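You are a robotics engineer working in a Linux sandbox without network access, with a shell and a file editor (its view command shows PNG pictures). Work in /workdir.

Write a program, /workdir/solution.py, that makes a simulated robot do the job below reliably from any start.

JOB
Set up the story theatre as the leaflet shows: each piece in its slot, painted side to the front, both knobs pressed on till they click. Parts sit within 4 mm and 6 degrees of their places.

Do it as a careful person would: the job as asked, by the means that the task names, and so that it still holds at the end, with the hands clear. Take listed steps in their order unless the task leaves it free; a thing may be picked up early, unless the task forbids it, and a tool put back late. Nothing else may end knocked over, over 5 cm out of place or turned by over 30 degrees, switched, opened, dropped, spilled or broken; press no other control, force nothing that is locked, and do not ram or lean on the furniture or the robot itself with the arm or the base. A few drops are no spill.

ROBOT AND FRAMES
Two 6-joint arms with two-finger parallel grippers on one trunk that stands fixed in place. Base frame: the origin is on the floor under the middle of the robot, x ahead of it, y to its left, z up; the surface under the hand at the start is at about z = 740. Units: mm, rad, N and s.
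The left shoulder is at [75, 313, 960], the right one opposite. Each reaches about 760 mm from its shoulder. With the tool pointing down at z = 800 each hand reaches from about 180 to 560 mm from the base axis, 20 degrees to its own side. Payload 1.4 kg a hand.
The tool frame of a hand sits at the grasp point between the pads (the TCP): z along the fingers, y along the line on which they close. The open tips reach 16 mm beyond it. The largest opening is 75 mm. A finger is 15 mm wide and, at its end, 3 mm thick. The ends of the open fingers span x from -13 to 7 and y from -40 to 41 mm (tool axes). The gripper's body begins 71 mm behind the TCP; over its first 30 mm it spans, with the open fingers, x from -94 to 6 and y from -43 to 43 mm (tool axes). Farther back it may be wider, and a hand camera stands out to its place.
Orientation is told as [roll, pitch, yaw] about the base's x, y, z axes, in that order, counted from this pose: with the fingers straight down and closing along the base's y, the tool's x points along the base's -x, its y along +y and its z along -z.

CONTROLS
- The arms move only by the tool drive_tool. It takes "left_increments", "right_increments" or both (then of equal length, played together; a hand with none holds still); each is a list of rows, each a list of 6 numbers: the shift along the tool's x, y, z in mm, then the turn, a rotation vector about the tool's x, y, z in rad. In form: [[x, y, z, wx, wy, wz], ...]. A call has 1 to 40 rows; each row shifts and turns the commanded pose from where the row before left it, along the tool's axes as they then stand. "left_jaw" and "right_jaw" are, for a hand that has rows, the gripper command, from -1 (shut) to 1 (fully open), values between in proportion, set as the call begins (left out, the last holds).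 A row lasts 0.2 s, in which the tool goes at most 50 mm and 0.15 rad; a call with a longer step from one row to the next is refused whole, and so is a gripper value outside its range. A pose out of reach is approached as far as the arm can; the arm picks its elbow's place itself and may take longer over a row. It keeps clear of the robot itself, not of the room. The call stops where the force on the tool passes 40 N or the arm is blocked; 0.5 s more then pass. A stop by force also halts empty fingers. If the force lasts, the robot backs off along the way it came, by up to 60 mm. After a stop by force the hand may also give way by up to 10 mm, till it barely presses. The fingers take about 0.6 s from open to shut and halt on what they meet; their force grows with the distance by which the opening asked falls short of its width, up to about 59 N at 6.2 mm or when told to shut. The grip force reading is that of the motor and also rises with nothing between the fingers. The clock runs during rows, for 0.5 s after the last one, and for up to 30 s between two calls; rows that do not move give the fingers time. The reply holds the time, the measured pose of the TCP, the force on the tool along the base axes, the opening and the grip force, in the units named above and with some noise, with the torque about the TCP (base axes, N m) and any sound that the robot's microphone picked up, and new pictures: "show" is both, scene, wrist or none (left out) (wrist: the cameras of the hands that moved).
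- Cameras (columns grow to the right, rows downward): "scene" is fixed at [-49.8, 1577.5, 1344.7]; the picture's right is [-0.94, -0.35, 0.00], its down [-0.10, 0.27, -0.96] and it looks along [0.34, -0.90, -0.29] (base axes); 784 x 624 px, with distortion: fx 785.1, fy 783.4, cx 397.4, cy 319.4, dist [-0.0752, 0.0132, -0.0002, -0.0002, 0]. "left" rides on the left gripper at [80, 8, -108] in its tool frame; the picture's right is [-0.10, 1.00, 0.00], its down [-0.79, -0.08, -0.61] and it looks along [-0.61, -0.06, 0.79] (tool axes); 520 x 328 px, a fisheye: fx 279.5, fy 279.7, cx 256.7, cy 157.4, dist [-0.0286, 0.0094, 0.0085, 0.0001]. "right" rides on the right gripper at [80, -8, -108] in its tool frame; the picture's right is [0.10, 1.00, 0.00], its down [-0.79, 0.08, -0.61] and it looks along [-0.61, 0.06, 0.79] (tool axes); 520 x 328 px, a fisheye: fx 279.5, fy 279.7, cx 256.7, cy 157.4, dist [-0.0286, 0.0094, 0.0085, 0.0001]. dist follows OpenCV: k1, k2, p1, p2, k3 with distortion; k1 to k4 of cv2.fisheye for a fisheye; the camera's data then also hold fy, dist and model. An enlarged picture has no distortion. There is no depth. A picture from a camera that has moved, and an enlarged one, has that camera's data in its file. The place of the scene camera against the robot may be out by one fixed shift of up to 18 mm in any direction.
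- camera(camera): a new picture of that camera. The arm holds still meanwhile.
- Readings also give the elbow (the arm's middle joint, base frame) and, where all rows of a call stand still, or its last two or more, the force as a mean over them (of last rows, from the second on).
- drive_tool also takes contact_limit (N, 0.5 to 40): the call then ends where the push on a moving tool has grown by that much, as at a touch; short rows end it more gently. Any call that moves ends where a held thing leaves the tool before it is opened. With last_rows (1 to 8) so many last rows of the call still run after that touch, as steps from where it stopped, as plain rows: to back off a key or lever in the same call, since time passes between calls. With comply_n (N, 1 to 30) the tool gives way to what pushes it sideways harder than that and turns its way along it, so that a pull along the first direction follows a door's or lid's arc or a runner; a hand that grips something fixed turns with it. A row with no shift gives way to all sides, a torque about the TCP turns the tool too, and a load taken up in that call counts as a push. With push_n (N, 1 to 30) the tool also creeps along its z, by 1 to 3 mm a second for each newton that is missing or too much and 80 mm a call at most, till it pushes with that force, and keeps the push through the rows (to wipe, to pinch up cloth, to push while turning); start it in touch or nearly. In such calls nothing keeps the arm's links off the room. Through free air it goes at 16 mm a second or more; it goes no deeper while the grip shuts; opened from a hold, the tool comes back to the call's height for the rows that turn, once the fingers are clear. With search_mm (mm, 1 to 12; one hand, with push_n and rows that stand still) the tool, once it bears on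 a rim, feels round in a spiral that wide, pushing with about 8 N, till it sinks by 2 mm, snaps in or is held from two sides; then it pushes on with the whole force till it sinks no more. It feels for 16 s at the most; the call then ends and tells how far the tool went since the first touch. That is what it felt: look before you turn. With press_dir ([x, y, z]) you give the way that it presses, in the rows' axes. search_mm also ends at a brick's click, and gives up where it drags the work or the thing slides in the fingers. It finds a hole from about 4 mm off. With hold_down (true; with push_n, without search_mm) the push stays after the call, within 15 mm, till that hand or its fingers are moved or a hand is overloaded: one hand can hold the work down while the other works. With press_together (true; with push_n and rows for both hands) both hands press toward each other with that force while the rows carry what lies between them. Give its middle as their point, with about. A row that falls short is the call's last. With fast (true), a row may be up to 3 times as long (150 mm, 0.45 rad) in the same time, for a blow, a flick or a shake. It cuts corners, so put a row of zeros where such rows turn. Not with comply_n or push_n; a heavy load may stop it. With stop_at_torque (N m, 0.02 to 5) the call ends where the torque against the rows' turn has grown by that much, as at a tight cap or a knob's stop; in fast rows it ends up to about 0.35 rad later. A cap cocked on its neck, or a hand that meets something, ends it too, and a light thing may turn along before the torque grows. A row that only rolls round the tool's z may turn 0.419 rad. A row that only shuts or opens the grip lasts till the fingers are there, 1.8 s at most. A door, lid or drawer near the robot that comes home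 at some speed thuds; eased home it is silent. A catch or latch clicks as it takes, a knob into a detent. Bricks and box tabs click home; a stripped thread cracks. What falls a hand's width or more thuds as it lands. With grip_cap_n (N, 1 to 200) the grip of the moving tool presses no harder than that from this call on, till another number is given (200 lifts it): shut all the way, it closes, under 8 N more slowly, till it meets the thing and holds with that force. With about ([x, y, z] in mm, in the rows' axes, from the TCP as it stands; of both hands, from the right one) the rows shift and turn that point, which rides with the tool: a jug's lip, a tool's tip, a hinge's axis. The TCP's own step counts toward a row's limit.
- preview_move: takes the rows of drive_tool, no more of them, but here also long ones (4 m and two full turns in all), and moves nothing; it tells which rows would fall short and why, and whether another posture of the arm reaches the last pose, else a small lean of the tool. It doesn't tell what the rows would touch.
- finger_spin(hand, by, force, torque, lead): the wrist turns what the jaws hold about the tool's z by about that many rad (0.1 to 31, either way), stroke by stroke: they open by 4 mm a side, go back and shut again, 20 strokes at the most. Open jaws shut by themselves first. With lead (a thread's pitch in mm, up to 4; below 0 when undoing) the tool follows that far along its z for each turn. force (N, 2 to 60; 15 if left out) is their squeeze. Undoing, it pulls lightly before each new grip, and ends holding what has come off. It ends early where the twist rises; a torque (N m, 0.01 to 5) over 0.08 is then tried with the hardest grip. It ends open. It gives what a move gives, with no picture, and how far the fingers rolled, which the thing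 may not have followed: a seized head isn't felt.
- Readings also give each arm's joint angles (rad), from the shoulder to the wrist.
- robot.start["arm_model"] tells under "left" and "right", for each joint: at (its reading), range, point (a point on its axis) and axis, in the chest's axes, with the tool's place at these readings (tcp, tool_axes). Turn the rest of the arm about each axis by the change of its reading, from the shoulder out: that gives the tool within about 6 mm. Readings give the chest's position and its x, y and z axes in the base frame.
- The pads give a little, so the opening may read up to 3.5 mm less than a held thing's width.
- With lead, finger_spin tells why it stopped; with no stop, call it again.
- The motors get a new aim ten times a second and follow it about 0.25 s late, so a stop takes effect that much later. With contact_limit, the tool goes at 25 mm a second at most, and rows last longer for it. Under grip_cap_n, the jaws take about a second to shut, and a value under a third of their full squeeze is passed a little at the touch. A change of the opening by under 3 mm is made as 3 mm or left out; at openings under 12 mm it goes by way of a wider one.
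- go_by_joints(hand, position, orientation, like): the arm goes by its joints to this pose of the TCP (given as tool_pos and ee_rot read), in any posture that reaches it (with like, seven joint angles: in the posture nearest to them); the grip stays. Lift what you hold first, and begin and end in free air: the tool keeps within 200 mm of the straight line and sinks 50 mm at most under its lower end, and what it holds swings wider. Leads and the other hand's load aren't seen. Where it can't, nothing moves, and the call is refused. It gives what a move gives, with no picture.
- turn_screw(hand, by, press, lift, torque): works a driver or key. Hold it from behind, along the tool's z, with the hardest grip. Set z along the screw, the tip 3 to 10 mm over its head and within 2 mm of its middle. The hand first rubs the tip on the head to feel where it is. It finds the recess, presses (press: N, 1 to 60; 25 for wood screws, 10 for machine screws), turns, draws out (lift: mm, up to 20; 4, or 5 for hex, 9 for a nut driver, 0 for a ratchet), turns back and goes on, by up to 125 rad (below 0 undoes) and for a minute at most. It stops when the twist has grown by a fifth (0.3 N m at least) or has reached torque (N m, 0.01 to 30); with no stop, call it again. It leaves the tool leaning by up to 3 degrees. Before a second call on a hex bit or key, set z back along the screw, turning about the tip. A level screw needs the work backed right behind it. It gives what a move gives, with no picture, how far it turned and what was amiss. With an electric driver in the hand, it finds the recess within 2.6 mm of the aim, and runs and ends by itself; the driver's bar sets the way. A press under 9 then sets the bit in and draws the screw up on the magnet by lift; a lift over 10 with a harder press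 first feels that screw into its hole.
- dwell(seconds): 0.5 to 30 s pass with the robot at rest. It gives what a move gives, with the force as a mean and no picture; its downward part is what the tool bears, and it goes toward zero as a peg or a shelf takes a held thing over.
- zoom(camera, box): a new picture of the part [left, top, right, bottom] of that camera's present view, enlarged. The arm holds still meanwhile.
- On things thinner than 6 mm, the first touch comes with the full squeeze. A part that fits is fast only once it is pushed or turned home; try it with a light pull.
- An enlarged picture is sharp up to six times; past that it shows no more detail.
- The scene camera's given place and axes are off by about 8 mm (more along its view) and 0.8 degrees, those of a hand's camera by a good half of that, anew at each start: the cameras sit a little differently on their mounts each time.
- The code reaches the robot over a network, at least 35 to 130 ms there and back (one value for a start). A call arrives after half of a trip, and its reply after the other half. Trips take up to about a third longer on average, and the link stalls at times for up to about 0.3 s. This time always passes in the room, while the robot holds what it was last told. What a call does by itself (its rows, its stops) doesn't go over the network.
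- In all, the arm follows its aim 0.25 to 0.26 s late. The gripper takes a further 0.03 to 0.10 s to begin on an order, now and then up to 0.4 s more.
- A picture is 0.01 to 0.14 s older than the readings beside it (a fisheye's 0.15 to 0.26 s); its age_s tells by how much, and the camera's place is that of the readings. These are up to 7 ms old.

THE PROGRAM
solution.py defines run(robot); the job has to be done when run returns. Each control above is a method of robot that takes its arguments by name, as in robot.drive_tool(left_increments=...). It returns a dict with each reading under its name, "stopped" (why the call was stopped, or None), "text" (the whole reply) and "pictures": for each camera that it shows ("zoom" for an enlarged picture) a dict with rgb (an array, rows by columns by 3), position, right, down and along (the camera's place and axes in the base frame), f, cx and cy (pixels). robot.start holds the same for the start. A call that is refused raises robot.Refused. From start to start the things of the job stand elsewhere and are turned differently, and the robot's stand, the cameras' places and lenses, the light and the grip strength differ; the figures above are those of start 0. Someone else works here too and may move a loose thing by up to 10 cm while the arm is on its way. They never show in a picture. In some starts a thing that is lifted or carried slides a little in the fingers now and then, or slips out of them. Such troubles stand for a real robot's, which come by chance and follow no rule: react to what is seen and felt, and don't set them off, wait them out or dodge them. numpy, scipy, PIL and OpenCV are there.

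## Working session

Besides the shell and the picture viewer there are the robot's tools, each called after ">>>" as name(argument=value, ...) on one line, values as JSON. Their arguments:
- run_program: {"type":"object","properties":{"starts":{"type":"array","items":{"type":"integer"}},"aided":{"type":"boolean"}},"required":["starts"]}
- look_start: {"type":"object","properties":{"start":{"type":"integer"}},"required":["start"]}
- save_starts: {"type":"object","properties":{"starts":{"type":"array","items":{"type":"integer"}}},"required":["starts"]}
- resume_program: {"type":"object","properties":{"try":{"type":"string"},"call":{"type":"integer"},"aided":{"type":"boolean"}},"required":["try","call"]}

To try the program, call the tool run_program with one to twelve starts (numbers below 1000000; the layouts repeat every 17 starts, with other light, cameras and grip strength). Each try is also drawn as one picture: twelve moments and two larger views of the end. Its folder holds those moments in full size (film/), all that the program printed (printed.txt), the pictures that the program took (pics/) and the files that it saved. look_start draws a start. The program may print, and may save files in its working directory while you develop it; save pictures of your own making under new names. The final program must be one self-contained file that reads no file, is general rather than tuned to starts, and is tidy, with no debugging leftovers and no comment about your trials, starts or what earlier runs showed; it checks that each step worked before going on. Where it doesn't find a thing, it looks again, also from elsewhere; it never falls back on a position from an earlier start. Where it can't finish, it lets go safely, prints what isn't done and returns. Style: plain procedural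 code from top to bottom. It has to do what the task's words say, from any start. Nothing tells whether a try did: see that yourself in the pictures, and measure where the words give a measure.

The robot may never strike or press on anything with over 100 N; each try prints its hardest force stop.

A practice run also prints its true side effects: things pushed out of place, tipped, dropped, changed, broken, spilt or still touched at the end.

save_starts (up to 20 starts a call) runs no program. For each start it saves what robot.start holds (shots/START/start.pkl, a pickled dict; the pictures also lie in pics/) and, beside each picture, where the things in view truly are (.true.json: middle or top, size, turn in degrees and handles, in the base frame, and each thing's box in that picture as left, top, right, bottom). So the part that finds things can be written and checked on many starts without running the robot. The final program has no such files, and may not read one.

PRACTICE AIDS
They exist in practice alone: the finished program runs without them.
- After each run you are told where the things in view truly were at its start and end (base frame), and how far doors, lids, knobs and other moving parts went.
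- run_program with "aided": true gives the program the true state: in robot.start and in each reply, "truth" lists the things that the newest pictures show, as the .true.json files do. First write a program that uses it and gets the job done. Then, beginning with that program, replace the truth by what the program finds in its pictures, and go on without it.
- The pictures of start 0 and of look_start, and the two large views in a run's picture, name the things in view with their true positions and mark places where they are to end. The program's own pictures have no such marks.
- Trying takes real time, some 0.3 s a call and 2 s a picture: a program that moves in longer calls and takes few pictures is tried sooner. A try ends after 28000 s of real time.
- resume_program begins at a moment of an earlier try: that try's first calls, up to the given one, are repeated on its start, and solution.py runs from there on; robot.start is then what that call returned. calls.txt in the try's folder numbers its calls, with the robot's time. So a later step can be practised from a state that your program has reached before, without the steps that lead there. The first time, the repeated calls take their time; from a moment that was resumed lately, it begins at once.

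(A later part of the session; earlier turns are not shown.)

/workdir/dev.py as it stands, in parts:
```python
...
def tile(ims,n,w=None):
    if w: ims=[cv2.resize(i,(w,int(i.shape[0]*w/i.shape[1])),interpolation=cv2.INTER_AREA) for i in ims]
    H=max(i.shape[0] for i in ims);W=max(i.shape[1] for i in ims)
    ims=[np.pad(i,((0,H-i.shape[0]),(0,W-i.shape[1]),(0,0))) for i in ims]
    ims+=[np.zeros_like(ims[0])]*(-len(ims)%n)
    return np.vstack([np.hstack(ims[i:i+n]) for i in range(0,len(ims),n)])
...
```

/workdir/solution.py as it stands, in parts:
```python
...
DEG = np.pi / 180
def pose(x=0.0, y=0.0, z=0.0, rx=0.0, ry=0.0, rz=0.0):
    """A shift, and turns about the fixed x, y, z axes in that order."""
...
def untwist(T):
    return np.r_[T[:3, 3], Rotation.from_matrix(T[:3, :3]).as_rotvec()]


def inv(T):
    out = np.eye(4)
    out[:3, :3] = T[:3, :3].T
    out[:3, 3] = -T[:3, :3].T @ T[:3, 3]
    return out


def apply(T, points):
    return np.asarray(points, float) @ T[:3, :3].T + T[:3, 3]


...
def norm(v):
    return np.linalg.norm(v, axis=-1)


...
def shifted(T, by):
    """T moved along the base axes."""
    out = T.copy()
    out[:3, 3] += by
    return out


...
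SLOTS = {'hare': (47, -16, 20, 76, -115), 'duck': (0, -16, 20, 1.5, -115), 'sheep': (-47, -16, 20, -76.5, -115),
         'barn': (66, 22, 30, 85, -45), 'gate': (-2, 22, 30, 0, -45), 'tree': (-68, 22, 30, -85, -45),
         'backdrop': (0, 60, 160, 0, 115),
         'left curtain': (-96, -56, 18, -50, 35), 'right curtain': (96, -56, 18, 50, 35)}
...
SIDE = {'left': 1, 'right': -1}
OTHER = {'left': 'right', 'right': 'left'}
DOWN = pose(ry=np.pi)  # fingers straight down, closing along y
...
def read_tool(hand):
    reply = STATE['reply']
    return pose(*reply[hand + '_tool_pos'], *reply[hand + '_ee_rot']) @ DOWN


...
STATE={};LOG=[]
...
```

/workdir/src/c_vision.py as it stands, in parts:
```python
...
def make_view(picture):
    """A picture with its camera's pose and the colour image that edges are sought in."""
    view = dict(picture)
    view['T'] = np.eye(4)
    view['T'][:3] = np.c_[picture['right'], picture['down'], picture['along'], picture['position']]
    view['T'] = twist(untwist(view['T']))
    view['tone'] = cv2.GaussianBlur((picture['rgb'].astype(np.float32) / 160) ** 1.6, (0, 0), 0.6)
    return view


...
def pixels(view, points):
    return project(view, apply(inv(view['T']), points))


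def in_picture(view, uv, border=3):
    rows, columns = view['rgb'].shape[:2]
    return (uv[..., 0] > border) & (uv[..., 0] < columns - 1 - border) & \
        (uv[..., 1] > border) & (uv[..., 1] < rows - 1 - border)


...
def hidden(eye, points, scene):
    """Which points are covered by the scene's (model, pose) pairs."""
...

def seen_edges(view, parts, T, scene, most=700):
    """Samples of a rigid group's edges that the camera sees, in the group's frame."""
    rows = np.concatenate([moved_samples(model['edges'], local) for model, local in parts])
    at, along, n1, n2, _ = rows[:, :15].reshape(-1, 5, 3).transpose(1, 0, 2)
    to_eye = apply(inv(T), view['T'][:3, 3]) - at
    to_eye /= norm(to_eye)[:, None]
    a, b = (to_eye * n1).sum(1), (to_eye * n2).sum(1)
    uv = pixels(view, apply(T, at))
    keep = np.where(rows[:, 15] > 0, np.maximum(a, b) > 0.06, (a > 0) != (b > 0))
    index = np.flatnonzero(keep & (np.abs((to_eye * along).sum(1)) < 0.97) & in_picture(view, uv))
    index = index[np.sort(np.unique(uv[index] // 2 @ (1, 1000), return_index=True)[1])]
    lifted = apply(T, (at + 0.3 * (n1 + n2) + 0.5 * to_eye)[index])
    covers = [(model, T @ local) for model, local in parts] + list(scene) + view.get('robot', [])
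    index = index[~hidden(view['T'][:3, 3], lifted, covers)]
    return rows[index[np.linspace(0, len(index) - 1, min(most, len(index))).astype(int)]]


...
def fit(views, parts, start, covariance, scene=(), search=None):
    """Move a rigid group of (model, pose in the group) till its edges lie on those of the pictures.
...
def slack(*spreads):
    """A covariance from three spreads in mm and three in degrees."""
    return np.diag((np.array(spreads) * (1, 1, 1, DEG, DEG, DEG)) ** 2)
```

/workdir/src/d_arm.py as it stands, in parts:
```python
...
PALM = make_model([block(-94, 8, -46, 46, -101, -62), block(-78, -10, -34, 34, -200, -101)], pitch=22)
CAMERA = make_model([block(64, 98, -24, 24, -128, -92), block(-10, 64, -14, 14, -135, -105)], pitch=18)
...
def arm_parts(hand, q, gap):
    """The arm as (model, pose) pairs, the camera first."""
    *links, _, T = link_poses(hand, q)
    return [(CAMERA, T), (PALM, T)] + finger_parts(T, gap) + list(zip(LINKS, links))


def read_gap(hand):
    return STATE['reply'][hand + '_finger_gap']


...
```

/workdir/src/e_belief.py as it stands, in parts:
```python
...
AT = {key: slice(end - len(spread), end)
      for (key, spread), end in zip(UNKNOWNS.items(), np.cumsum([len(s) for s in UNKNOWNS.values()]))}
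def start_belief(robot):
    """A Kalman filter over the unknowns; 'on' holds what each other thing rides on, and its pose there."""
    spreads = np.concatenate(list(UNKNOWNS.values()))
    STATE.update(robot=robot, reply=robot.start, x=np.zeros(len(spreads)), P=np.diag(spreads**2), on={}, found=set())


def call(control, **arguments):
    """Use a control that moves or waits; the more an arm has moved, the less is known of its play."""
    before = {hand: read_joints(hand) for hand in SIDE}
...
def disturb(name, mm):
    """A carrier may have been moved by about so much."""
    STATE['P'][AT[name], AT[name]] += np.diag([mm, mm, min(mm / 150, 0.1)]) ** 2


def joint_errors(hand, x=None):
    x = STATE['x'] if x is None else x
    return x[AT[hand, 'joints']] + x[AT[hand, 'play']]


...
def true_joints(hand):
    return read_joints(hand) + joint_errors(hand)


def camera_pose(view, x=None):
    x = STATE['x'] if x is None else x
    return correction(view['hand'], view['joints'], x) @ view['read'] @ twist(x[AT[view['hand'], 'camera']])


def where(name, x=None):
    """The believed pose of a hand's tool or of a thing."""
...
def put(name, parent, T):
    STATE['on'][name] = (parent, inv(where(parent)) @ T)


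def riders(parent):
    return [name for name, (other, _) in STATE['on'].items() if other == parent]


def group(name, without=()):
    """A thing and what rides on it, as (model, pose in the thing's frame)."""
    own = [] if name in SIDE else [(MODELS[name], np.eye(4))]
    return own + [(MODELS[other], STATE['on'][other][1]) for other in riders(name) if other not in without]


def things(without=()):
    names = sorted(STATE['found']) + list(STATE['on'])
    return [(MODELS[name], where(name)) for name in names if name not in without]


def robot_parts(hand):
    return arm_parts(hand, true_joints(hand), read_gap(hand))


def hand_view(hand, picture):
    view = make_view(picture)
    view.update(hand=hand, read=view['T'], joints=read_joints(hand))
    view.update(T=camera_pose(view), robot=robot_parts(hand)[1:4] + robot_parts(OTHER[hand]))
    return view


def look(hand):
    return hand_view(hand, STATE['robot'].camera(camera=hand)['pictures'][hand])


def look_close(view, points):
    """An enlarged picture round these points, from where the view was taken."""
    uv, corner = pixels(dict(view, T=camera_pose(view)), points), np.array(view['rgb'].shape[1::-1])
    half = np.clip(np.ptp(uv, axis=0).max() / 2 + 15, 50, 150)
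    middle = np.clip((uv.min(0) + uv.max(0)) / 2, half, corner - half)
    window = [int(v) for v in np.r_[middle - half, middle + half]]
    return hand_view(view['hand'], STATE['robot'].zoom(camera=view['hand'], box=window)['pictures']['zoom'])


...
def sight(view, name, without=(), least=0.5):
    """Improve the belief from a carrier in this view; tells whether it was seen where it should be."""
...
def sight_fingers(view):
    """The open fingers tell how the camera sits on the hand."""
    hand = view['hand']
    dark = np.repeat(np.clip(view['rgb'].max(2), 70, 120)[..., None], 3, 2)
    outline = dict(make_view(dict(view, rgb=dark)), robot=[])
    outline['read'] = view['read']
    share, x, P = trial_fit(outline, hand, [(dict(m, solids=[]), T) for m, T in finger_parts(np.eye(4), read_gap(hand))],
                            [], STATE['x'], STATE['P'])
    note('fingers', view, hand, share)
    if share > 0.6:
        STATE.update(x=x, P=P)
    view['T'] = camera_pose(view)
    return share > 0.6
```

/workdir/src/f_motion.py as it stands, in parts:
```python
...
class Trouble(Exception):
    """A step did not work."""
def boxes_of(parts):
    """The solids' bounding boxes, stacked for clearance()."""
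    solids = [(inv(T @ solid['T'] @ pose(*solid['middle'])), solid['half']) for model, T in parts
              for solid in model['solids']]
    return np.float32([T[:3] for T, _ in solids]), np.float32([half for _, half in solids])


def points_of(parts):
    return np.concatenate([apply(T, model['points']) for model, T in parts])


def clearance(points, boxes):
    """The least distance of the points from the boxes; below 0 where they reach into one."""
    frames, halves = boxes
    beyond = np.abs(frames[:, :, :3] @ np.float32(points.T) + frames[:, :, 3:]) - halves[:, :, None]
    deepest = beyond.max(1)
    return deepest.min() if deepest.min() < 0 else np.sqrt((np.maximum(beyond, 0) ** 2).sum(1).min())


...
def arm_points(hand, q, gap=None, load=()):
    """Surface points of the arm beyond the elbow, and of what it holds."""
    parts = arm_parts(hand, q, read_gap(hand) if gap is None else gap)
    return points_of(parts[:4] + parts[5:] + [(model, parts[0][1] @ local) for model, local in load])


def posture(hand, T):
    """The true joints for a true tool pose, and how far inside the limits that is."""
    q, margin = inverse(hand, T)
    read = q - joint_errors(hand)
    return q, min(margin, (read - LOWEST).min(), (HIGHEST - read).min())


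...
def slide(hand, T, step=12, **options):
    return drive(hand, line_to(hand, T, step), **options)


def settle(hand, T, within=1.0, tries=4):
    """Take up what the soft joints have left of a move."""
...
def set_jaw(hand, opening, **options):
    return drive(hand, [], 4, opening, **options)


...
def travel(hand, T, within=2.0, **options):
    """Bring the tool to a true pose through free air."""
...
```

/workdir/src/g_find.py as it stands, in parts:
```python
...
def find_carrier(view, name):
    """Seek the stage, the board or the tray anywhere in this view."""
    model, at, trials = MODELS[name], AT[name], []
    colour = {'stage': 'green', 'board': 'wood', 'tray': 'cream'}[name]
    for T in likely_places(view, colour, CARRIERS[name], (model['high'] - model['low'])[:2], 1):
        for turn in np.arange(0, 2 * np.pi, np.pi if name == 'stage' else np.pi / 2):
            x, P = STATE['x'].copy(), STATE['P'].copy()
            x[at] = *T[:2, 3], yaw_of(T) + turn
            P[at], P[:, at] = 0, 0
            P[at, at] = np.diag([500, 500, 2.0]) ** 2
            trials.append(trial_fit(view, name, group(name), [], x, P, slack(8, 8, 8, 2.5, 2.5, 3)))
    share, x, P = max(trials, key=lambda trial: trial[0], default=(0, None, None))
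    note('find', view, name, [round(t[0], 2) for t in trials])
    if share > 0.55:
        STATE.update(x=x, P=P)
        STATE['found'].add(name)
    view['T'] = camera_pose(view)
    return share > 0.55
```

View /workdir/v/a.png

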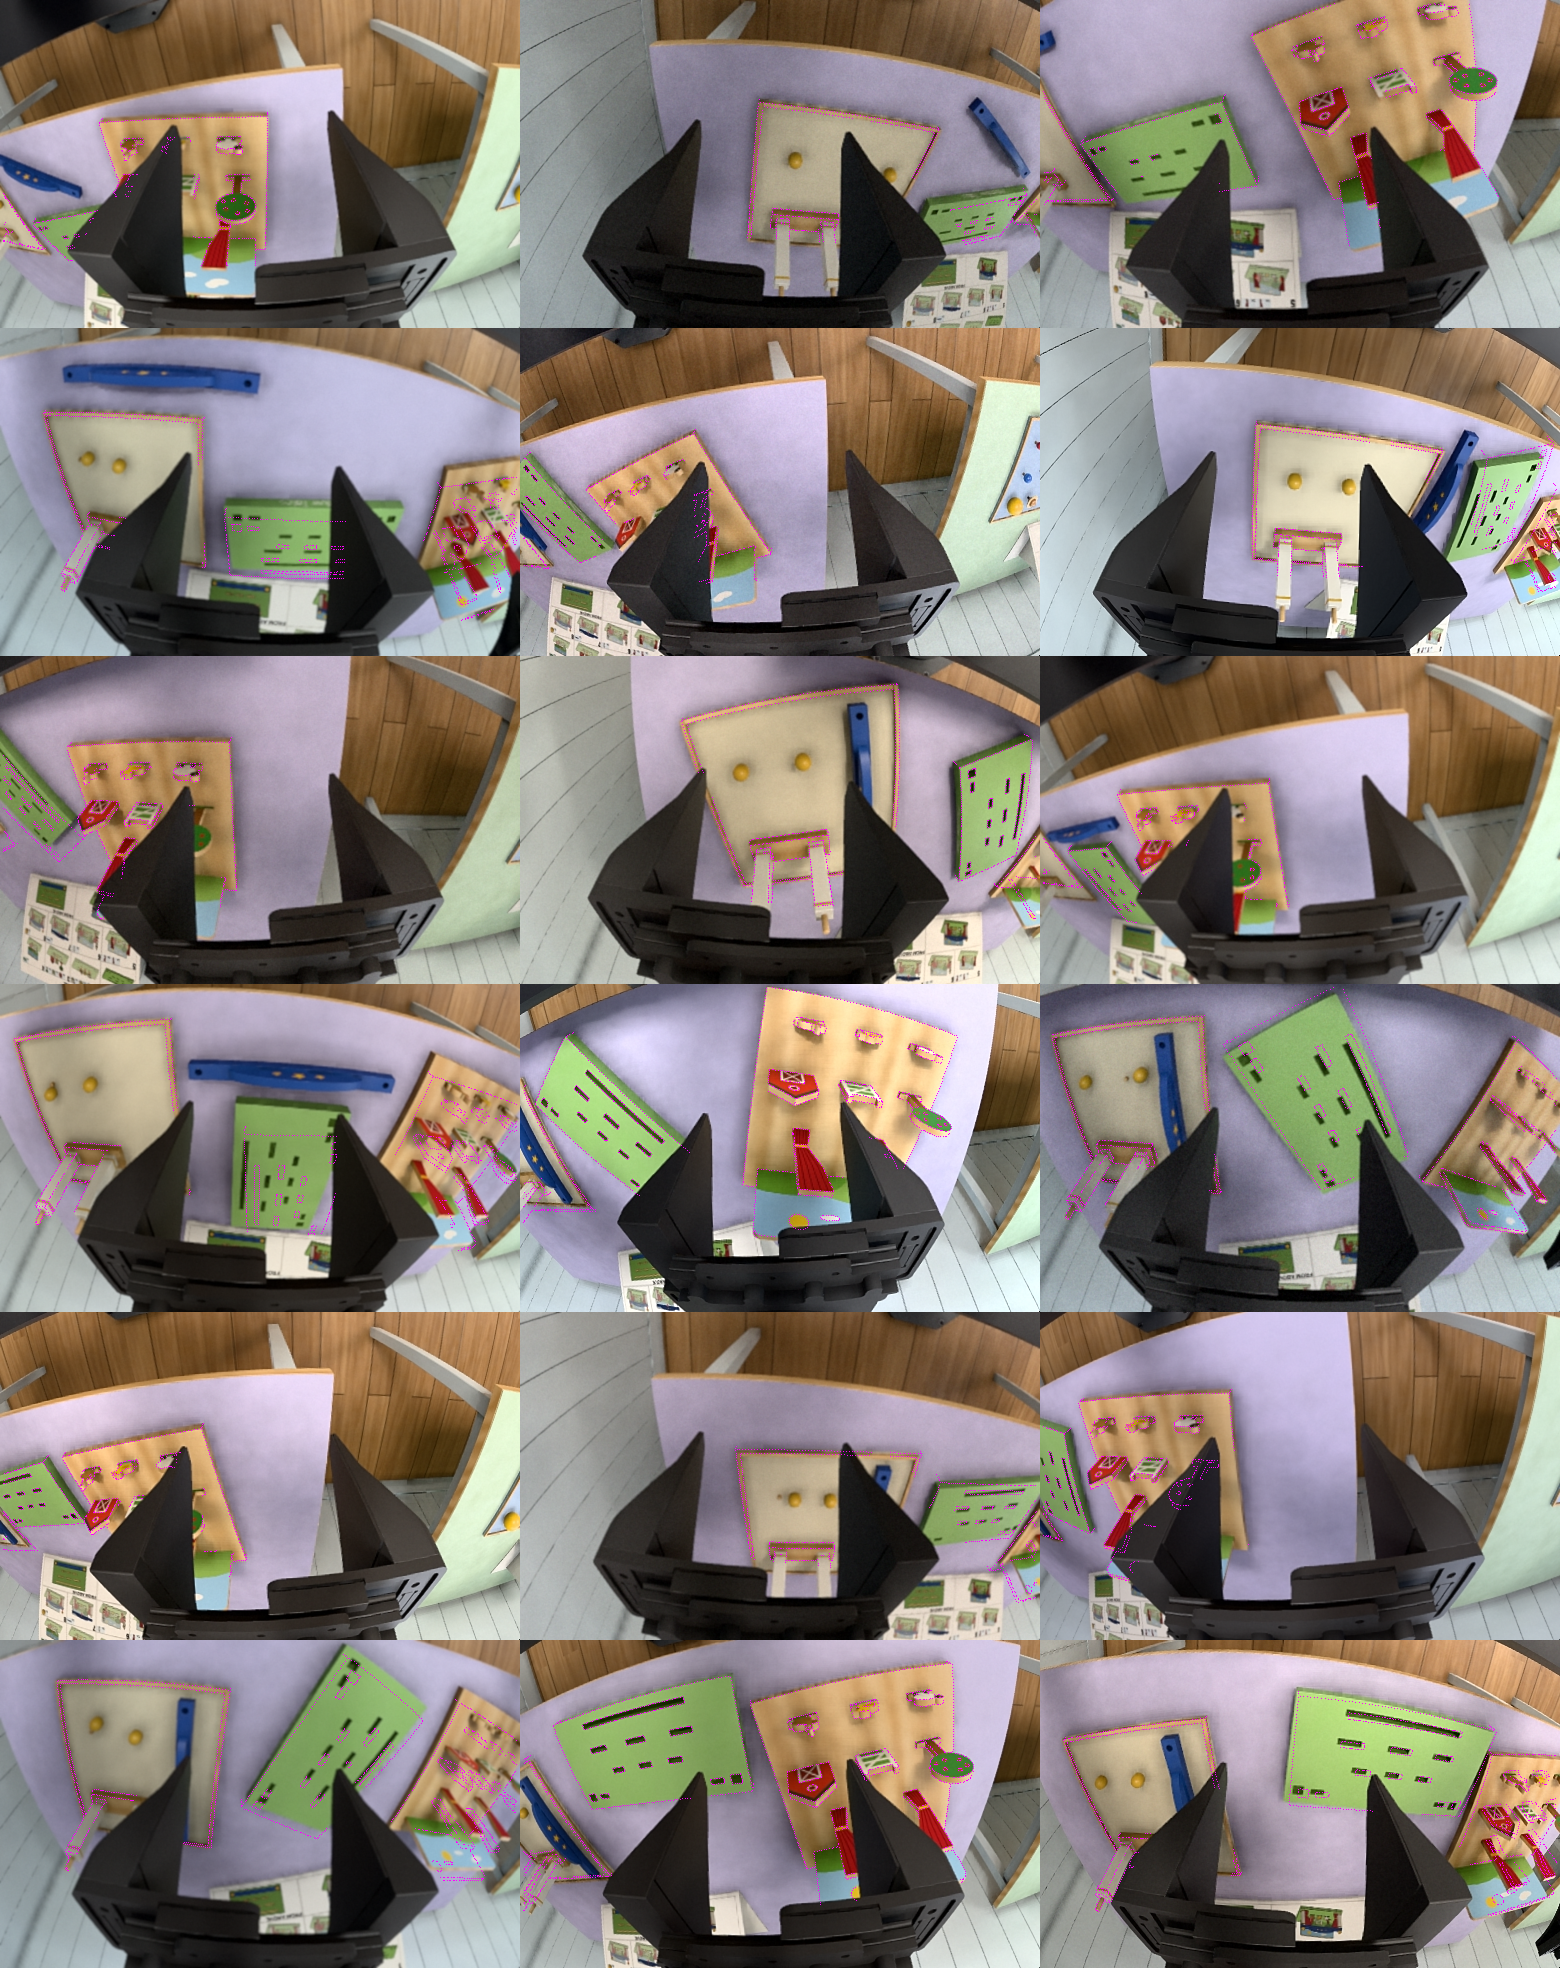

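```bash
cd /workdir && python - <<'E'
s=open('src/c_vision.py').read()
s=s.replace("covers = [(model, T @ local) for model, local in parts] + list(scene) + view.get('robot', [])",
"covers = placed(parts, T) + list(scene) + placed(view['robot'], view['T'])")
s=s.replace("def seen_edges(","def placed(parts, T):\n    return [(model, T @ local) for model, local in parts]\n\n\ndef seen_edges(")
s=s.replace("    view = dict(picture)\n","    view = dict(picture, robot=[])\n")
open('src/c_vision.py','w').write(s)
s=open('src/e_belief.py').read()
s=s.replace('''    view.update(T=camera_pose(view), robot=robot_parts(hand)[1:4] + robot_parts(OTHER[hand]))
    return view
''','''    return refresh(view)


def refresh(view):
    """Bring the view's camera pose, and the robot's parts that may hide things in it, up to date."""
    view['T'] = camera_pose(view)
    view['robot'] = placed(robot_parts(view['hand'])[1:4] + robot_parts(OTHER[view['hand']]), inv(view['T']))
    return view
''')
s=s.replace("    view['T'] = camera_pose(view)\n    return share","    refresh(view)\n    return share")
s=s.replace('''    outline = dict(make_view(dict(view, rgb=dark)), robot=[])
    outline['read'] = view['read']
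''','''    outline = make_view(dict(view, rgb=dark))
''')
s=s.replace("pixels(dict(view, T=camera_pose(view)), points)","pixels(refresh(view), points)")
open('src/e_belief.py','w').write(s)
s=open('src/g_find.py').read()
s=s.replace("    view['T'] = camera_pose(view)\n    return share","    refresh(view)\n    return share")
s+='''

def visible(view, points, scene):
    """Which points the view's camera has in sight."""
    eye = view['T'][:3, 3]
    nearer = points + 2 * (eye - points) / norm(eye - points)[:, None]
    return in_picture(view, pixels(view, points), 15) & ~hidden(eye, nearer, scene)


def viewpoint(hand, points, distance, toward=(0, 0, 1), keep_off=(), seed=0):
    """A tool pose from which this hand's camera sees the points, if it can be from the given side."""
    random, middle, now = np.random.default_rng(seed), points.mean(0), true_joints(hand)
    lens, options = STATE['lens'][hand], []
    for attempt in range(2500):
        T = pose(0, 0, 0, *random.normal(0, 0.45, 2), random.uniform(-np.pi, np.pi)) @ DOWN
        sight_line = pose(rx=random.uniform(-0.5, 0.5), ry=-random.uniform(0.17, 0.42))[:3, 2]
        T[:3, 3] = middle - apply(T, lens['seat'][:3, 3] + distance * random.uniform(0.85, 1.5) * sight_line)
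        T = T if attempt else where(hand)
        q, margin = posture(hand, T)
        way = apply(T, lens['seat'][:3, 3]) - middle
        if margin > 0.1 and way[2] > 0.3 * norm(way) and abs(T[1, 3]) < 600:
            options.append((way @ toward / norm(way) / norm(toward) - 0.6 * abs(norm(way) / distance - 1) -
                            0.06 * norm(q - now) + 0.08 * (attempt == 0), q, T))
    boxes = boxes_of(things(riders(hand)) + robot_parts(OTHER[hand]) + list(keep_off) + [(ROOM, np.eye(4))])
    scene, best = things() + robot_parts(OTHER[hand]), []
    for score, q, T in sorted(options, key=lambda option: -option[0]):
        if len(best) < 25 and clearance(arm_points(hand, q, load=group(hand)), boxes) > 30:
            seen = visible(dict(lens, T=T @ lens['seat']), points, scene + arm_parts(hand, q, read_gap(hand))[1:4])
            best.append((score + 1.5 * seen.mean(), T))
    if not best:
        raise Trouble(f'no place for the {hand} camera')
    return max(best, key=lambda option: option[0])[1]
'''
open('src/g_find.py','w').write(s)
s=open('src/e_belief.py').read()
s=s.replace('''on={}, found=set())
''','''on={}, found=set())
    STATE['lens'] = {hand: make_view(robot.start['pictures'][hand]) for hand in SIDE}
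    for hand, lens in STATE['lens'].items():
        lens['seat'] = inv(read_tool(hand)) @ lens['T']
''')
open('src/e_belief.py','w').write(s)
E
cat > devhead.py <<'E'


import pickle, time, copy, traceback
np.set_printoptions(precision=2,suppress=True,linewidth=200)
REC=[];SAVE=[0]
def dg(v): return np.r_[v[:3],np.degrees(v[3:])]
def de(A,B): return dg(untwist(inv(A)@B))
def overlay(view,parts,scale=2):
    im=cv2.resize(view['rgb'][:,:,::-1],None,fx=scale,fy=scale,interpolation=cv2.INTER_CUBIC)
    for u in (pixels(view,seen_edges(view,parts,np.eye(4),[],3000)[:,:3])+.5)*scale-.5:
        cv2.circle(im,(int(round(u[0])),int(round(u[1]))),0,(255,0,255),-1)
    return im
def note(*a):
    print(f'[{len(REC)}]',*[np.round(x,2) if isinstance(x,float) else (x['hand'][0]+('z' if 'model' not in x else '')) if isinstance(x,dict) else x for x in a])
class Recorder:
    def __init__(s,r): s.r=r;s.start=r.start;s.Refused=r.Refused
    def __getattr__(s,n):
        def f(**k):
            r=getattr(s.r,n)(**k)
            REC.append((n,k,{a:(b if a!='pictures' else {c:{x:y for x,y in p.items() if x!='rgb'} for c,p in b.items()}) for a,b in r.items()}))
            return r
        return f
def dev_run(robot,body):
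    t=time.time()
    try: body(Recorder(robot))
    except Exception: print(traceback.format_exc()[-1500:])
    print('calls',len(REC),'sim',STATE['reply']['time'],'real',round(time.time()-t),'cpu',round(time.process_time()))
    if not getattr(robot,'fake',0): pickle.dump((robot.start,REC),open('rec.pkl','wb'))
def checkpoint(tag):
    note('checkpoint',tag)
    if not getattr(STATE['robot'].r,'fake',0): pickle.dump({k:v for k,v in STATE.items() if k not in('robot',)},open(f'state_{len(REC)}.pkl','wb'))
def forces(h,r=None):
    r=r or STATE['reply'];return np.array(r.get(h+'_mean force',r[h+'_ft_force']))
E
cat > src/h_job.py <<'E'


# ---------------------------------------------------------------- handling

def stock_carriers():
    for name, (_, _, _, x, y) in SLOTS.items():
        STATE['on'][name] = ('board', pose(x, y))
    STATE['on']['left pillar'], STATE['on']['right pillar'] = ('tray', pose(-5, 70, 14)), ('tray', pose(75, 70, 14))


def survey():
    """Find the three carriers, and learn the arms' errors by seeing them from several postures."""
    stock_carriers()
    for hand in SIDE:
        sight_fingers(look(hand))
    for hand, own in (('left', 'board'), ('right', 'tray')):
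        s = SIDE[hand]
        for x, y, yaw, tilt, roll in ((300, 330, 0, 15, 0), (330, 200, -50, 10, 0), (340, 260, 55, 0, -15), (290, 380, -10, 0, 0)):
            travel(hand, pose(x, s * y, 1010, rx=s * roll * DEG, ry=-tilt * DEG, rz=s * yaw * DEG) @ DOWN, 30)
            view = look(hand)
            for name in (own, 'stage'):
                if name not in STATE['found']:
                    find_carrier(view, name)
                else:
                    sight(view, name)
        note(hand, joint_errors(hand) / DEG, STATE['x'][AT[hand, 'camera']][:3], np.sqrt(np.diag(STATE['P'])[AT[hand, 'joints']]) / DEG)
    note({n: dg(untwist(where(n)))[[0, 1, 5]].round(1) for n in STATE['found']})


def goal_of(name):
    return where('stage') @ pose(*SLOTS[name][:2])


GRIPS = {'hare': (2, 16), 'duck': (0, 15), 'sheep': (1, 19), 'barn': (0, 32), 'gate': (0, 22), 'tree': (0, 58),
         'backdrop': (0, 85), 'left curtain': (2, 85), 'right curtain': (-2, 85)}


def choose_grasp(hand, name):
    options = []
    x, z = GRIPS[name]
    boxes = boxes_of(things([name]) + [(ROOM, np.eye(4))])
    own = boxes_of([(MODELS[name], np.eye(4))])
    for tilt, flip, up in itertools.product(np.arange(-40, 41, 5), (0, 180), (0, 10, 20)):
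        G = pose(x, 0, z + up * (z > 50), ry=tilt * DEG) @ pose(rz=flip * DEG) @ DOWN @ pose(z=-10)
        ends = [where(name) @ G, goal_of(name) @ G]
        postures = [posture(hand, shifted(T, (0, 0, h))) for T in ends for h in (0, 50)]
        margin = min(m for _, m in postures)
        if margin > 0.05 and clearance(points_of([(PALM, G), (CAMERA, G)]), own) > 6:
            room = min(clearance(arm_points(hand, q, 24), boxes) for q, _ in postures[::2])
            if room > 2:
                options.append((min(margin, 0.3) - abs(tilt) / 400 - up / 400 + min(room, 10) / 100, G, tilt, flip, margin, room))
    if not options:
        raise Trouble('no grasp for the ' + name)
    best = max(options, key=lambda option: option[0])
    note('grasp', name, *best[2:])
    return best[1]


def fit_thing(views, name, covariance, T=None):
    T, share, after = fit([refresh(view) for view in views], group(name), where(name) if T is None else T, covariance, things([name]))
    note('thing', name, share, de(where(name), T), dg(np.sqrt(np.diag(after))))
    return T, share


def pick(hand, name, G):
    parent = STATE['on'][name][0]
    set_jaw(hand, 24)
    rise = MODELS[name]['high'][2] - G[2, 3] + 16 + 15
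    travel(hand, shifted(where(name) @ G, (0, 0, rise)), 4)
    sight(look(hand), parent)
    settle(hand, shifted(where(name) @ G, (0, 0, rise)), 2)
    slide(hand, shifted(where(name) @ G, (0, 0, 4)), 8)
    sight(look(hand), parent)
    note('at grasp', de(where(name) @ G, where(hand)))
    settle(hand, where(name) @ G, 1)
    note('settled', de(where(name) @ G, where(hand)), forces(hand))
    set_jaw(hand, 0)
    note('shut', de(where(name) @ G, where(hand)), forces(hand), read_gap(hand), STATE['reply'][hand + '_grasp_force'])
    disturb(parent, 0.5)
    sight(look(hand), parent)
    note('seen', de(where(name) @ G, where(hand)))
    put(name, hand, where(name))
    start = where(hand)
    for up in (6, 14, 30):
        slide(hand, shifted(start, (0, 0, up)), 3)
        note('lift', where(hand)[:3, 3] - start[:3, 3], forces(hand), read_gap(hand))
    disturb(parent, 0.5)
E
cat > tmp_run.py <<'E'
def body(robot):
    start_belief(robot);survey();checkpoint('survey')
    name='hare';h='left'
    G=choose_grasp(h,name);pick(h,name,G)
    hover=lambda up:shifted(goal_of(name),(0,0,up))@inv(STATE['on'][name][1])
    travel(h,hover(35));sight(look(h),'stage');settle(h,hover(20))
    pts=apply(goal_of(name),[(x,-4,z) for x in(-10,10) for z in(0,8,14,20,35)])
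    travel('right',viewpoint('right',pts,190,goal_of(name)[:3,:3]@(0,-1,.6)),10)
    for k in range(2):
        V=[]
        for c in('right','left'):
            v=look(c);sight(v,'stage');z=look_close(v,apply(goal_of(name),[(x,y,zz) for x in(-30,30) for y in(-20,20) for zz in(0,60)]));sight(z,'stage');V.append(z)
        T,sh=fit_thing(V,name,slack(2,.5,2,1,2,1));put(name,h,T)
        note('piece vs goal',de(goal_of(name),T))
        for z in V: cv2.imwrite(f'o_{k}_{z["hand"]}.png',overlay(z,things()))
        if k==0:
            look_close(look('right'),apply(T,[(0,0,-6)]))
            for j in range(5):
                slide(h,hover(15),rest=3);note('servo',de(goal_of(name),where(name)))
    checkpoint('hover')
def run(robot): dev_run(robot,body)
E
cat > b.sh <<'E'
cat src/*.py devhead.py tmp_run.py > solution.py && python -c "exec(open('solution.py').read())"
E
sh b.sh
```

```text
(no output)
```

>>> run_program(starts=[16])

```text
start 16: the program ran to its end; ended at 37 s after 18 calls; force stops 0; side effects: none; picture: runs/007_start16/film.png
truly, at the start (base frame, mm): theatre stage middle [356.0, 142.0, 751.0], turned 90.0 degrees; toy sheep middle [321.0, 507.0, 767.0], turned -81.0 degrees; toy duck middle [333.0, 430.0, 766.0], turned -81.0 degrees; toy hare middle [345.0, 356.0, 773.0], turned -81.0 degrees; apple tree middle [389.0, 526.0, 797.0], turned -81.0 degrees; meadow gate middle [402.0, 442.0, 774.0], turned -81.0 degrees; toy barn middle [415.0, 358.0, 788.0], turned -81.0 degrees; meadow backdrop middle [560.0, 466.0, 812.0], turned -81.0 degrees; left stage curtain middle [474.0, 503.0, 810.0], turned -81.0 degrees; right stage curtain middle [489.0, 405.0, 810.0], turned -81.0 degrees; stage arch middle [484.0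, -140.0, 766.0], turned 8.0 degrees; stage pillar middle [563.0, -205.0, 829.0], turned -82.0 degrees; stage pillar middle [573.0, -284.0, 829.0], turned -82.0 degrees; round knob middle [424.0, -224.0, 757.0], turned -82.0 degrees; round knob middle [435.0, -303.0, 757.0], turned -82.0 degrees; scenery board middle [447.0, 449.0, 748.0], turned -81.0 degrees
truly, at the end (base frame, mm): theatre stage middle [356.0, 142.0, 751.0], turned 90.0 degrees; toy sheep middle [321.0, 507.0, 767.0], turned -81.0 degrees; toy duck middle [333.0, 430.0, 766.0], turned -81.0 degrees; toy hare middle [345.0, 356.0, 773.0], turned -81.0 degrees; apple tree middle [389.0, 526.0, 797.0], turned -81.0 degrees; meadow gate middle [402.0, 442.0, 774.0], turned -81.0 degrees; toy barn middle [415.0, 358.0, 788.0], turned -81.0 degrees; meadow backdrop middle [560.0, 466.0, 812.0], turned -81.0 degrees; left stage curtain middle [474.0, 503.0, 810.0], turned -81.0 degrees; right stage curtain middle [489.0, 405.0, 810.0], turned -81.0 degrees; stage arch middle [484.0, -140.0, 766.0], turned 8.0 degrees; stage pillar middle [563.0, -205.0, 829.0], turned -82.0 degrees; stage pillar middle [573.0, -284.0, 829.0], turned -82.0 degrees; round knob middle [424.0, -224.0, 757.0], turned -82.0 degrees; round knob middle [435.0, -303.0, 757.0], turned -82.0 degrees; scenery board middle [447.0, 449.0, 748.0], turned -81.0 degrees
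[1] fingers l left 0.98
[2] fingers r right 0.93
[4] find l board [0.42, 0.33, 0.93, 0.3]
[4] find l stage [1.0, 0.39]
[6] sight l board 0.94
[6] sight l stage 1.0
[8] sight l board 0.88
[8] sight l stage 1.0
[10] sight l board 0.95
[10] sight l stage 0.99
[10] left [ 0.13 -1.11  1.27  1.91 -0.18 -1.29] [-0.23 -0.92  2.34] [1.58 0.63 0.62 0.27 0.24 0.6 ]
[12] find r tray [0.57, 0.46, 0.91, 0.55]
[12] sight r stage 1.0
[14] sight r tray 0.93
[14] sight r stage 1.0
[16] sight r tray 0.82
[16] sight r stage 0.0
[18] sight r tray 0.91
[18] sight r stage 0.99
[18] right [ 0.23 -0.57 -0.58  1.95  0.72  0.57] [-0.6  -3.77  2.48] [0.53 0.54 0.55 0.33 0.23 0.49]
Traceback (most recent call last):
  File "solution.py", line 1101, in dev_run
    try: body(Recorder(robot))
         ~~~~^^^^^^^^^^^^^^^^^
  File "solution.py", line 1111, in body
    start_belief(robot);survey();checkpoint('survey')
                        ~~~~~~^^
  File "solution.py", line 1016, in survey
    note({n: dg(untwist(where(n)))[[0, 1, 5]].round(1) for n in STATE['found']})
    ~~~~^^^^^^^^^^^^^^^^^^^^^^^^^^^^^^^^^^^^^^^^^^^^^^^^^^^^^^^^^^^^^^^^^^^^^^^^
  File "solution.py", line 1090, in note
    print(f'[{len(REC)}]',*[np.round(x,2) if isinstance(x,float) else (x['hand'][0]+('z' if 'model' not in x else '')) if isinstance(x,dict) else x for x in a])
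                                                                       ~^^^^^^^^
KeyError: 'hand'

calls 18 sim 37.0 real 29 cpu 4
```

```bash
cd /workdir && sed -i "s/if isinstance(x,dict) else x/if isinstance(x,dict) and 'hand' in x else x/" devhead.py && sh b.sh; wc -l src/*
```

```text
   75 src/a_geo.py
  216 src/b_models.py
  199 src/c_vision.py
   83 src/d_arm.py
  160 src/e_belief.py
  155 src/f_motion.py
  101 src/g_find.py
   87 src/h_job.py
 1076 total
```

>>> run_program(starts=[16])

```text
start 16: the program ran to its end; ended at 87 s after 54 calls; force stops 0; side effects: theatre hare is still touched; picture: runs/008_start16/film.png
truly, at the start (base frame, mm): theatre stage middle [356.0, 142.0, 751.0], turned 90.0 degrees; toy sheep middle [321.0, 507.0, 767.0], turned -81.0 degrees; toy duck middle [333.0, 430.0, 766.0], turned -81.0 degrees; toy hare middle [345.0, 356.0, 773.0], turned -81.0 degrees; apple tree middle [389.0, 526.0, 797.0], turned -81.0 degrees; meadow gate middle [402.0, 442.0, 774.0], turned -81.0 degrees; toy barn middle [415.0, 358.0, 788.0], turned -81.0 degrees; meadow backdrop middle [560.0, 466.0, 812.0], turned -81.0 degrees; left stage curtain middle [474.0, 503.0, 810.0], turned -81.0 degrees; right stage curtain middle [489.0, 405.0, 810.0], turned -81.0 degrees; stage arch middle [484.0, -140.0, 766.0], turned 8.0 degrees; stage pillar middle [563.0, -205.0, 829.0], turned -82.0 degrees; stage pillar middle [573.0, -284.0, 829.0], turned -82.0 degrees; round knob middle [424.0, -224.0, 757.0], turned -82.0 degrees; round knob middle [435.0, -303.0, 757.0], turned -82.0 degrees; scenery board middle [447.0, 449.0, 748.0], turned -81.0 degrees
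truly, at the end (base frame, mm): theatre stage middle [356.0, 142.0, 751.0], turned 90.0 degrees; toy sheep middle [321.0, 507.0, 767.0], turned -81.0 degrees; toy duck middle [333.0, 430.0, 766.0], turned -81.0 degrees; toy hare middle [373.0, 190.0, 793.0], turned 89.0 degrees; apple tree middle [389.0, 526.0, 797.0], turned -81.0 degrees; meadow gate middle [402.0, 442.0, 774.0], turned -81.0 degrees; toy barn middle [415.0, 358.0, 788.0], turned -81.0 degrees; meadow backdrop middle [560.0, 466.0, 812.0], turned -81.0 degrees; left stage curtain middle [474.0, 503.0, 810.0], turned -81.0 degrees; right stage curtain middle [489.0, 404.0, 810.0], turned -81.0 degrees; stage arch middle [484.0, -140.0, 766.0], turned 8.0 degrees; stage pillar middle [563.0, -205.0, 829.0], turned -82.0 degrees; stage pillar middle [573.0, -284.0, 829.0], turned -82.0 degrees; round knob middle [424.0, -224.0, 757.0], turned -82.0 degrees; round knob middle [435.0, -303.0, 757.0], turned -82.0 degrees; scenery board middle [447.0, 448.0, 748.0], turned -81.0 degrees
[1] fingers l left 0.98
[2] fingers r right 0.93
[4] find l board [0.4, 0.33, 0.92, 0.3]
[4] find l stage [1.0, 0.39]
[6] sight l board 0.93
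[6] sight l stage 1.0
[8] sight l board 0.88
[8] sight l stage 1.0
[10] sight l board 0.93
[10] sight l stage 1.0
[10] left [ 0.22 -1.03  1.2   1.88 -0.18 -1.26] [-0.22 -0.93  2.34] [1.58 0.63 0.61 0.27 0.24 0.6 ]
[12] find r tray [0.51, 0.46, 0.93, 0.57]
[12] sight r stage 1.0
[14] sight r tray 0.9
[14] sight r stage 1.0
[16] sight r tray 0.82
[16] sight r stage 0.0
[18] sight r tray 0.92
[18] sight r stage 1.0
[18] right [ 0.28 -0.47 -0.7   1.97  0.73  0.47] [-0.6  -3.75  2.48] [0.53 0.55 0.56 0.33 0.23 0.49]
[18] {'tray': array([ 489.8, -216.2,  -81.5]), 'stage': array([345.5, 145.9,  90.3]), 'board': array([431.3, 454.4, -80.4])}
[18] checkpoint survey
[18] grasp hare 0 180 0.67 10.0
[22] sight l board 0.94
[26] sight l board 0.94
[26] at grasp [ 0.58  0.1  -7.07  0.2  -0.07  0.02]
[27] settled [ 0.57 -0.51  0.07 -0.02  0.05  0.02] [-2.22 -0.2   2.8 ]
[28] shut [ 0.81 -0.07 -0.05 -0.08  0.05  0.02] [-1.22  0.42  1.3 ] 7.3 59.1
[29] sight l board 0.9
[29] seen [ 0.82 -0.77 -0.09 -0.07  0.04 -0.06]
[30] lift [-0.19 -0.11  3.27] [ 0.04  0.88 -4.66] 7.3
[31] lift [ 1.43  0.7  13.54] [ 0.45  0.64 -4.06] 7.3
[32] lift [-0.63 -0.51 30.18] [ 0.43  0.43 -4.32] 7.3
[36] sight l stage 1.0
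[40] sight r stage 1.0
[41] sight rz stage 0.99
[42] sight l stage 1.0
[43] sight lz stage 0.94
[43] thing hare 0.91 [ 0.26  0.21  0.77 -0.73 -0.05  0.71] [0.1  0.05 0.09 0.1  0.2  0.15]
[43] piece vs goal [ 0.78  0.84 20.51 -0.59 -0.45  0.46]
[46] servo [ 2.36  0.33 14.6  -0.05 -0.48  0.41]
[47] servo [ 0.28 -1.2  14.57 -0.16 -0.06 -0.21]
[48] servo [-0.32 -0.41 14.57 -0.16 -0.05 -0.38]
[49] servo [ 0.24  0.65 13.99  0.13  0.01 -0.2 ]
[50] servo [ 0.1  -0.18 14.57  0.07  0.12 -0.08]
[51] sight r stage 1.0
[52] sight rz stage 1.0
[53] sight l stage 0.99
[54] sight lz stage 0.86
[54] thing hare 0.88 [ 0.42  0.43 -0.49 -0.02 -0.72 -0.11] [0.13 0.05 0.08 0.1  0.26 0.17]
[54] piece vs goal [ 1.02 -0.22 13.87 -0.05 -0.72 -0.19]
[54] checkpoint hover
calls 54 sim 85.7 real 101 cpu 7
```

```bash
cd /workdir && python - <<'E'
exec(open('dev.py').read())
d='runs/008_start16/'
import os;print(sorted(os.listdir(d)),sorted(os.listdir(d+'pics'))[-24::2])
cv2.imwrite('v/a.png',tile([cv2.imread(d+f) for f in('o_0_right.png','o_0_left.png','pics/045_zoom.png','o_1_left.png')],2,780))
E
head -30 runs/008_start16/calls.txt | cut -c1-150
```

```text
['calls.txt', 'film', 'film.png', 'o_0_left.png', 'o_0_right.png', 'o_1_left.png', 'o_1_right.png', 'pics', 'printed.txt', 'solution.py'] ['036_left.json', '046_left.json', '051_right.json', '052_zoom.json', '053_left.json', '054_zoom.json', '055_right.json', '056_zoom.json', '063_right.json', '064_zoom.json', '065_left.json', '066_zoom.json']
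1 0.1 s camera
2 0.4 s camera
3 2.7 s drive_tool
4 2.9 s camera
5 7.8 s drive_tool
6 8.0 s camera
7 12.6 s drive_tool
8 12.7 s camera
9 17.1 s drive_tool
10 17.3 s camera
11 23.3 s drive_tool
12 23.4 s camera
13 28.0 s drive_tool
14 28.1 s camera
15 32.7 s drive_tool
16 32.8 s camera
17 37.2 s drive_tool
18 37.4 s camera
19 39.8 s drive_tool
20 45.3 s drive_tool
21 46.7 s drive_tool
22 46.9 s camera
23 48.5 s drive_tool
24 49.9 s drive_tool
25 52.4 s drive_tool
26 52.5 s camera
27 54.1 s drive_tool
28 56.2 s drive_tool
29 56.3 s camera
30 58.1 s drive_tool[ WARN:0@0.648] global loadsave.cpp:275 findDecoder imread_('runs/008_start16/pics/045_zoom.png'): can't open/read file: check file path/integrity
Traceback (most recent call last):
  File "<stdin>", line 4, in <module>
  File "<string>", line 12, in tile
AttributeError: 'NoneType' object has no attribute 'shape'
```

View /workdir/v/a.png

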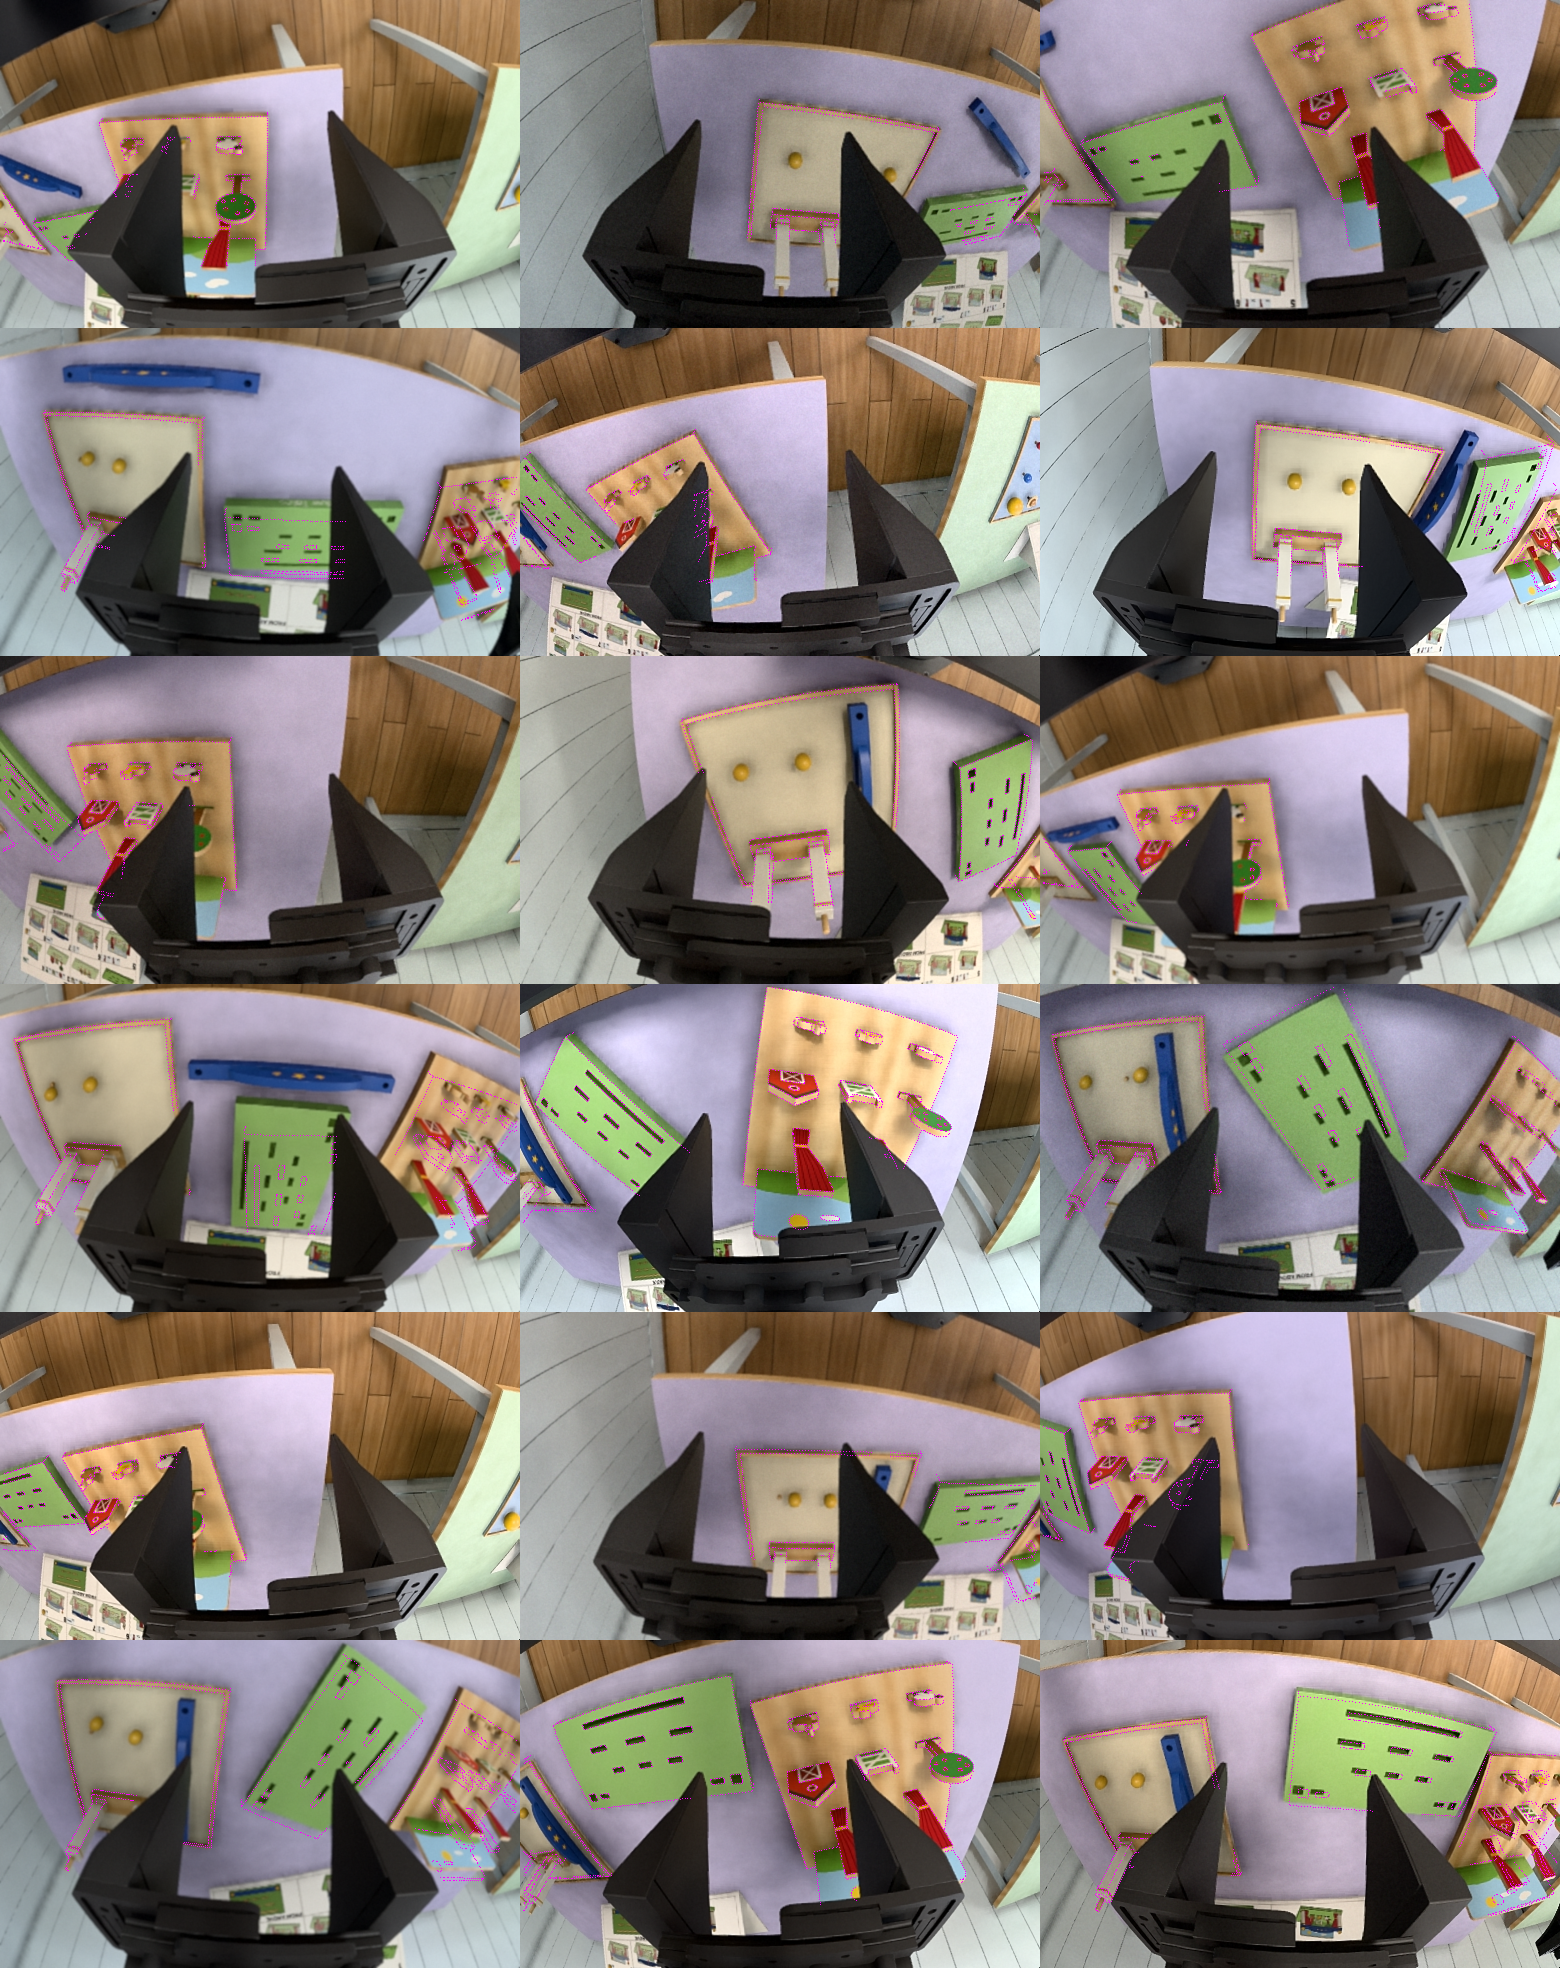

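```bash
cd /workdir && sed -i "s/getattr(robot,'fake',0)/FAKE[0]/; s/getattr(STATE\['robot'\].r,'fake',0)/FAKE[0]/; s/^REC=\[\];/FAKE=[0];REC=[];/" devhead.py && rm v/a.png && python - <<'E'
exec(open('dev.py').read())
d='runs/008_start16/'
cv2.imwrite('v/a.png',tile([cv2.imread(d+f) for f in('o_0_right.png','o_0_left.png','pics/056_zoom.png','o_1_left.png')],2,700))
E
```

```text
(no output)
```

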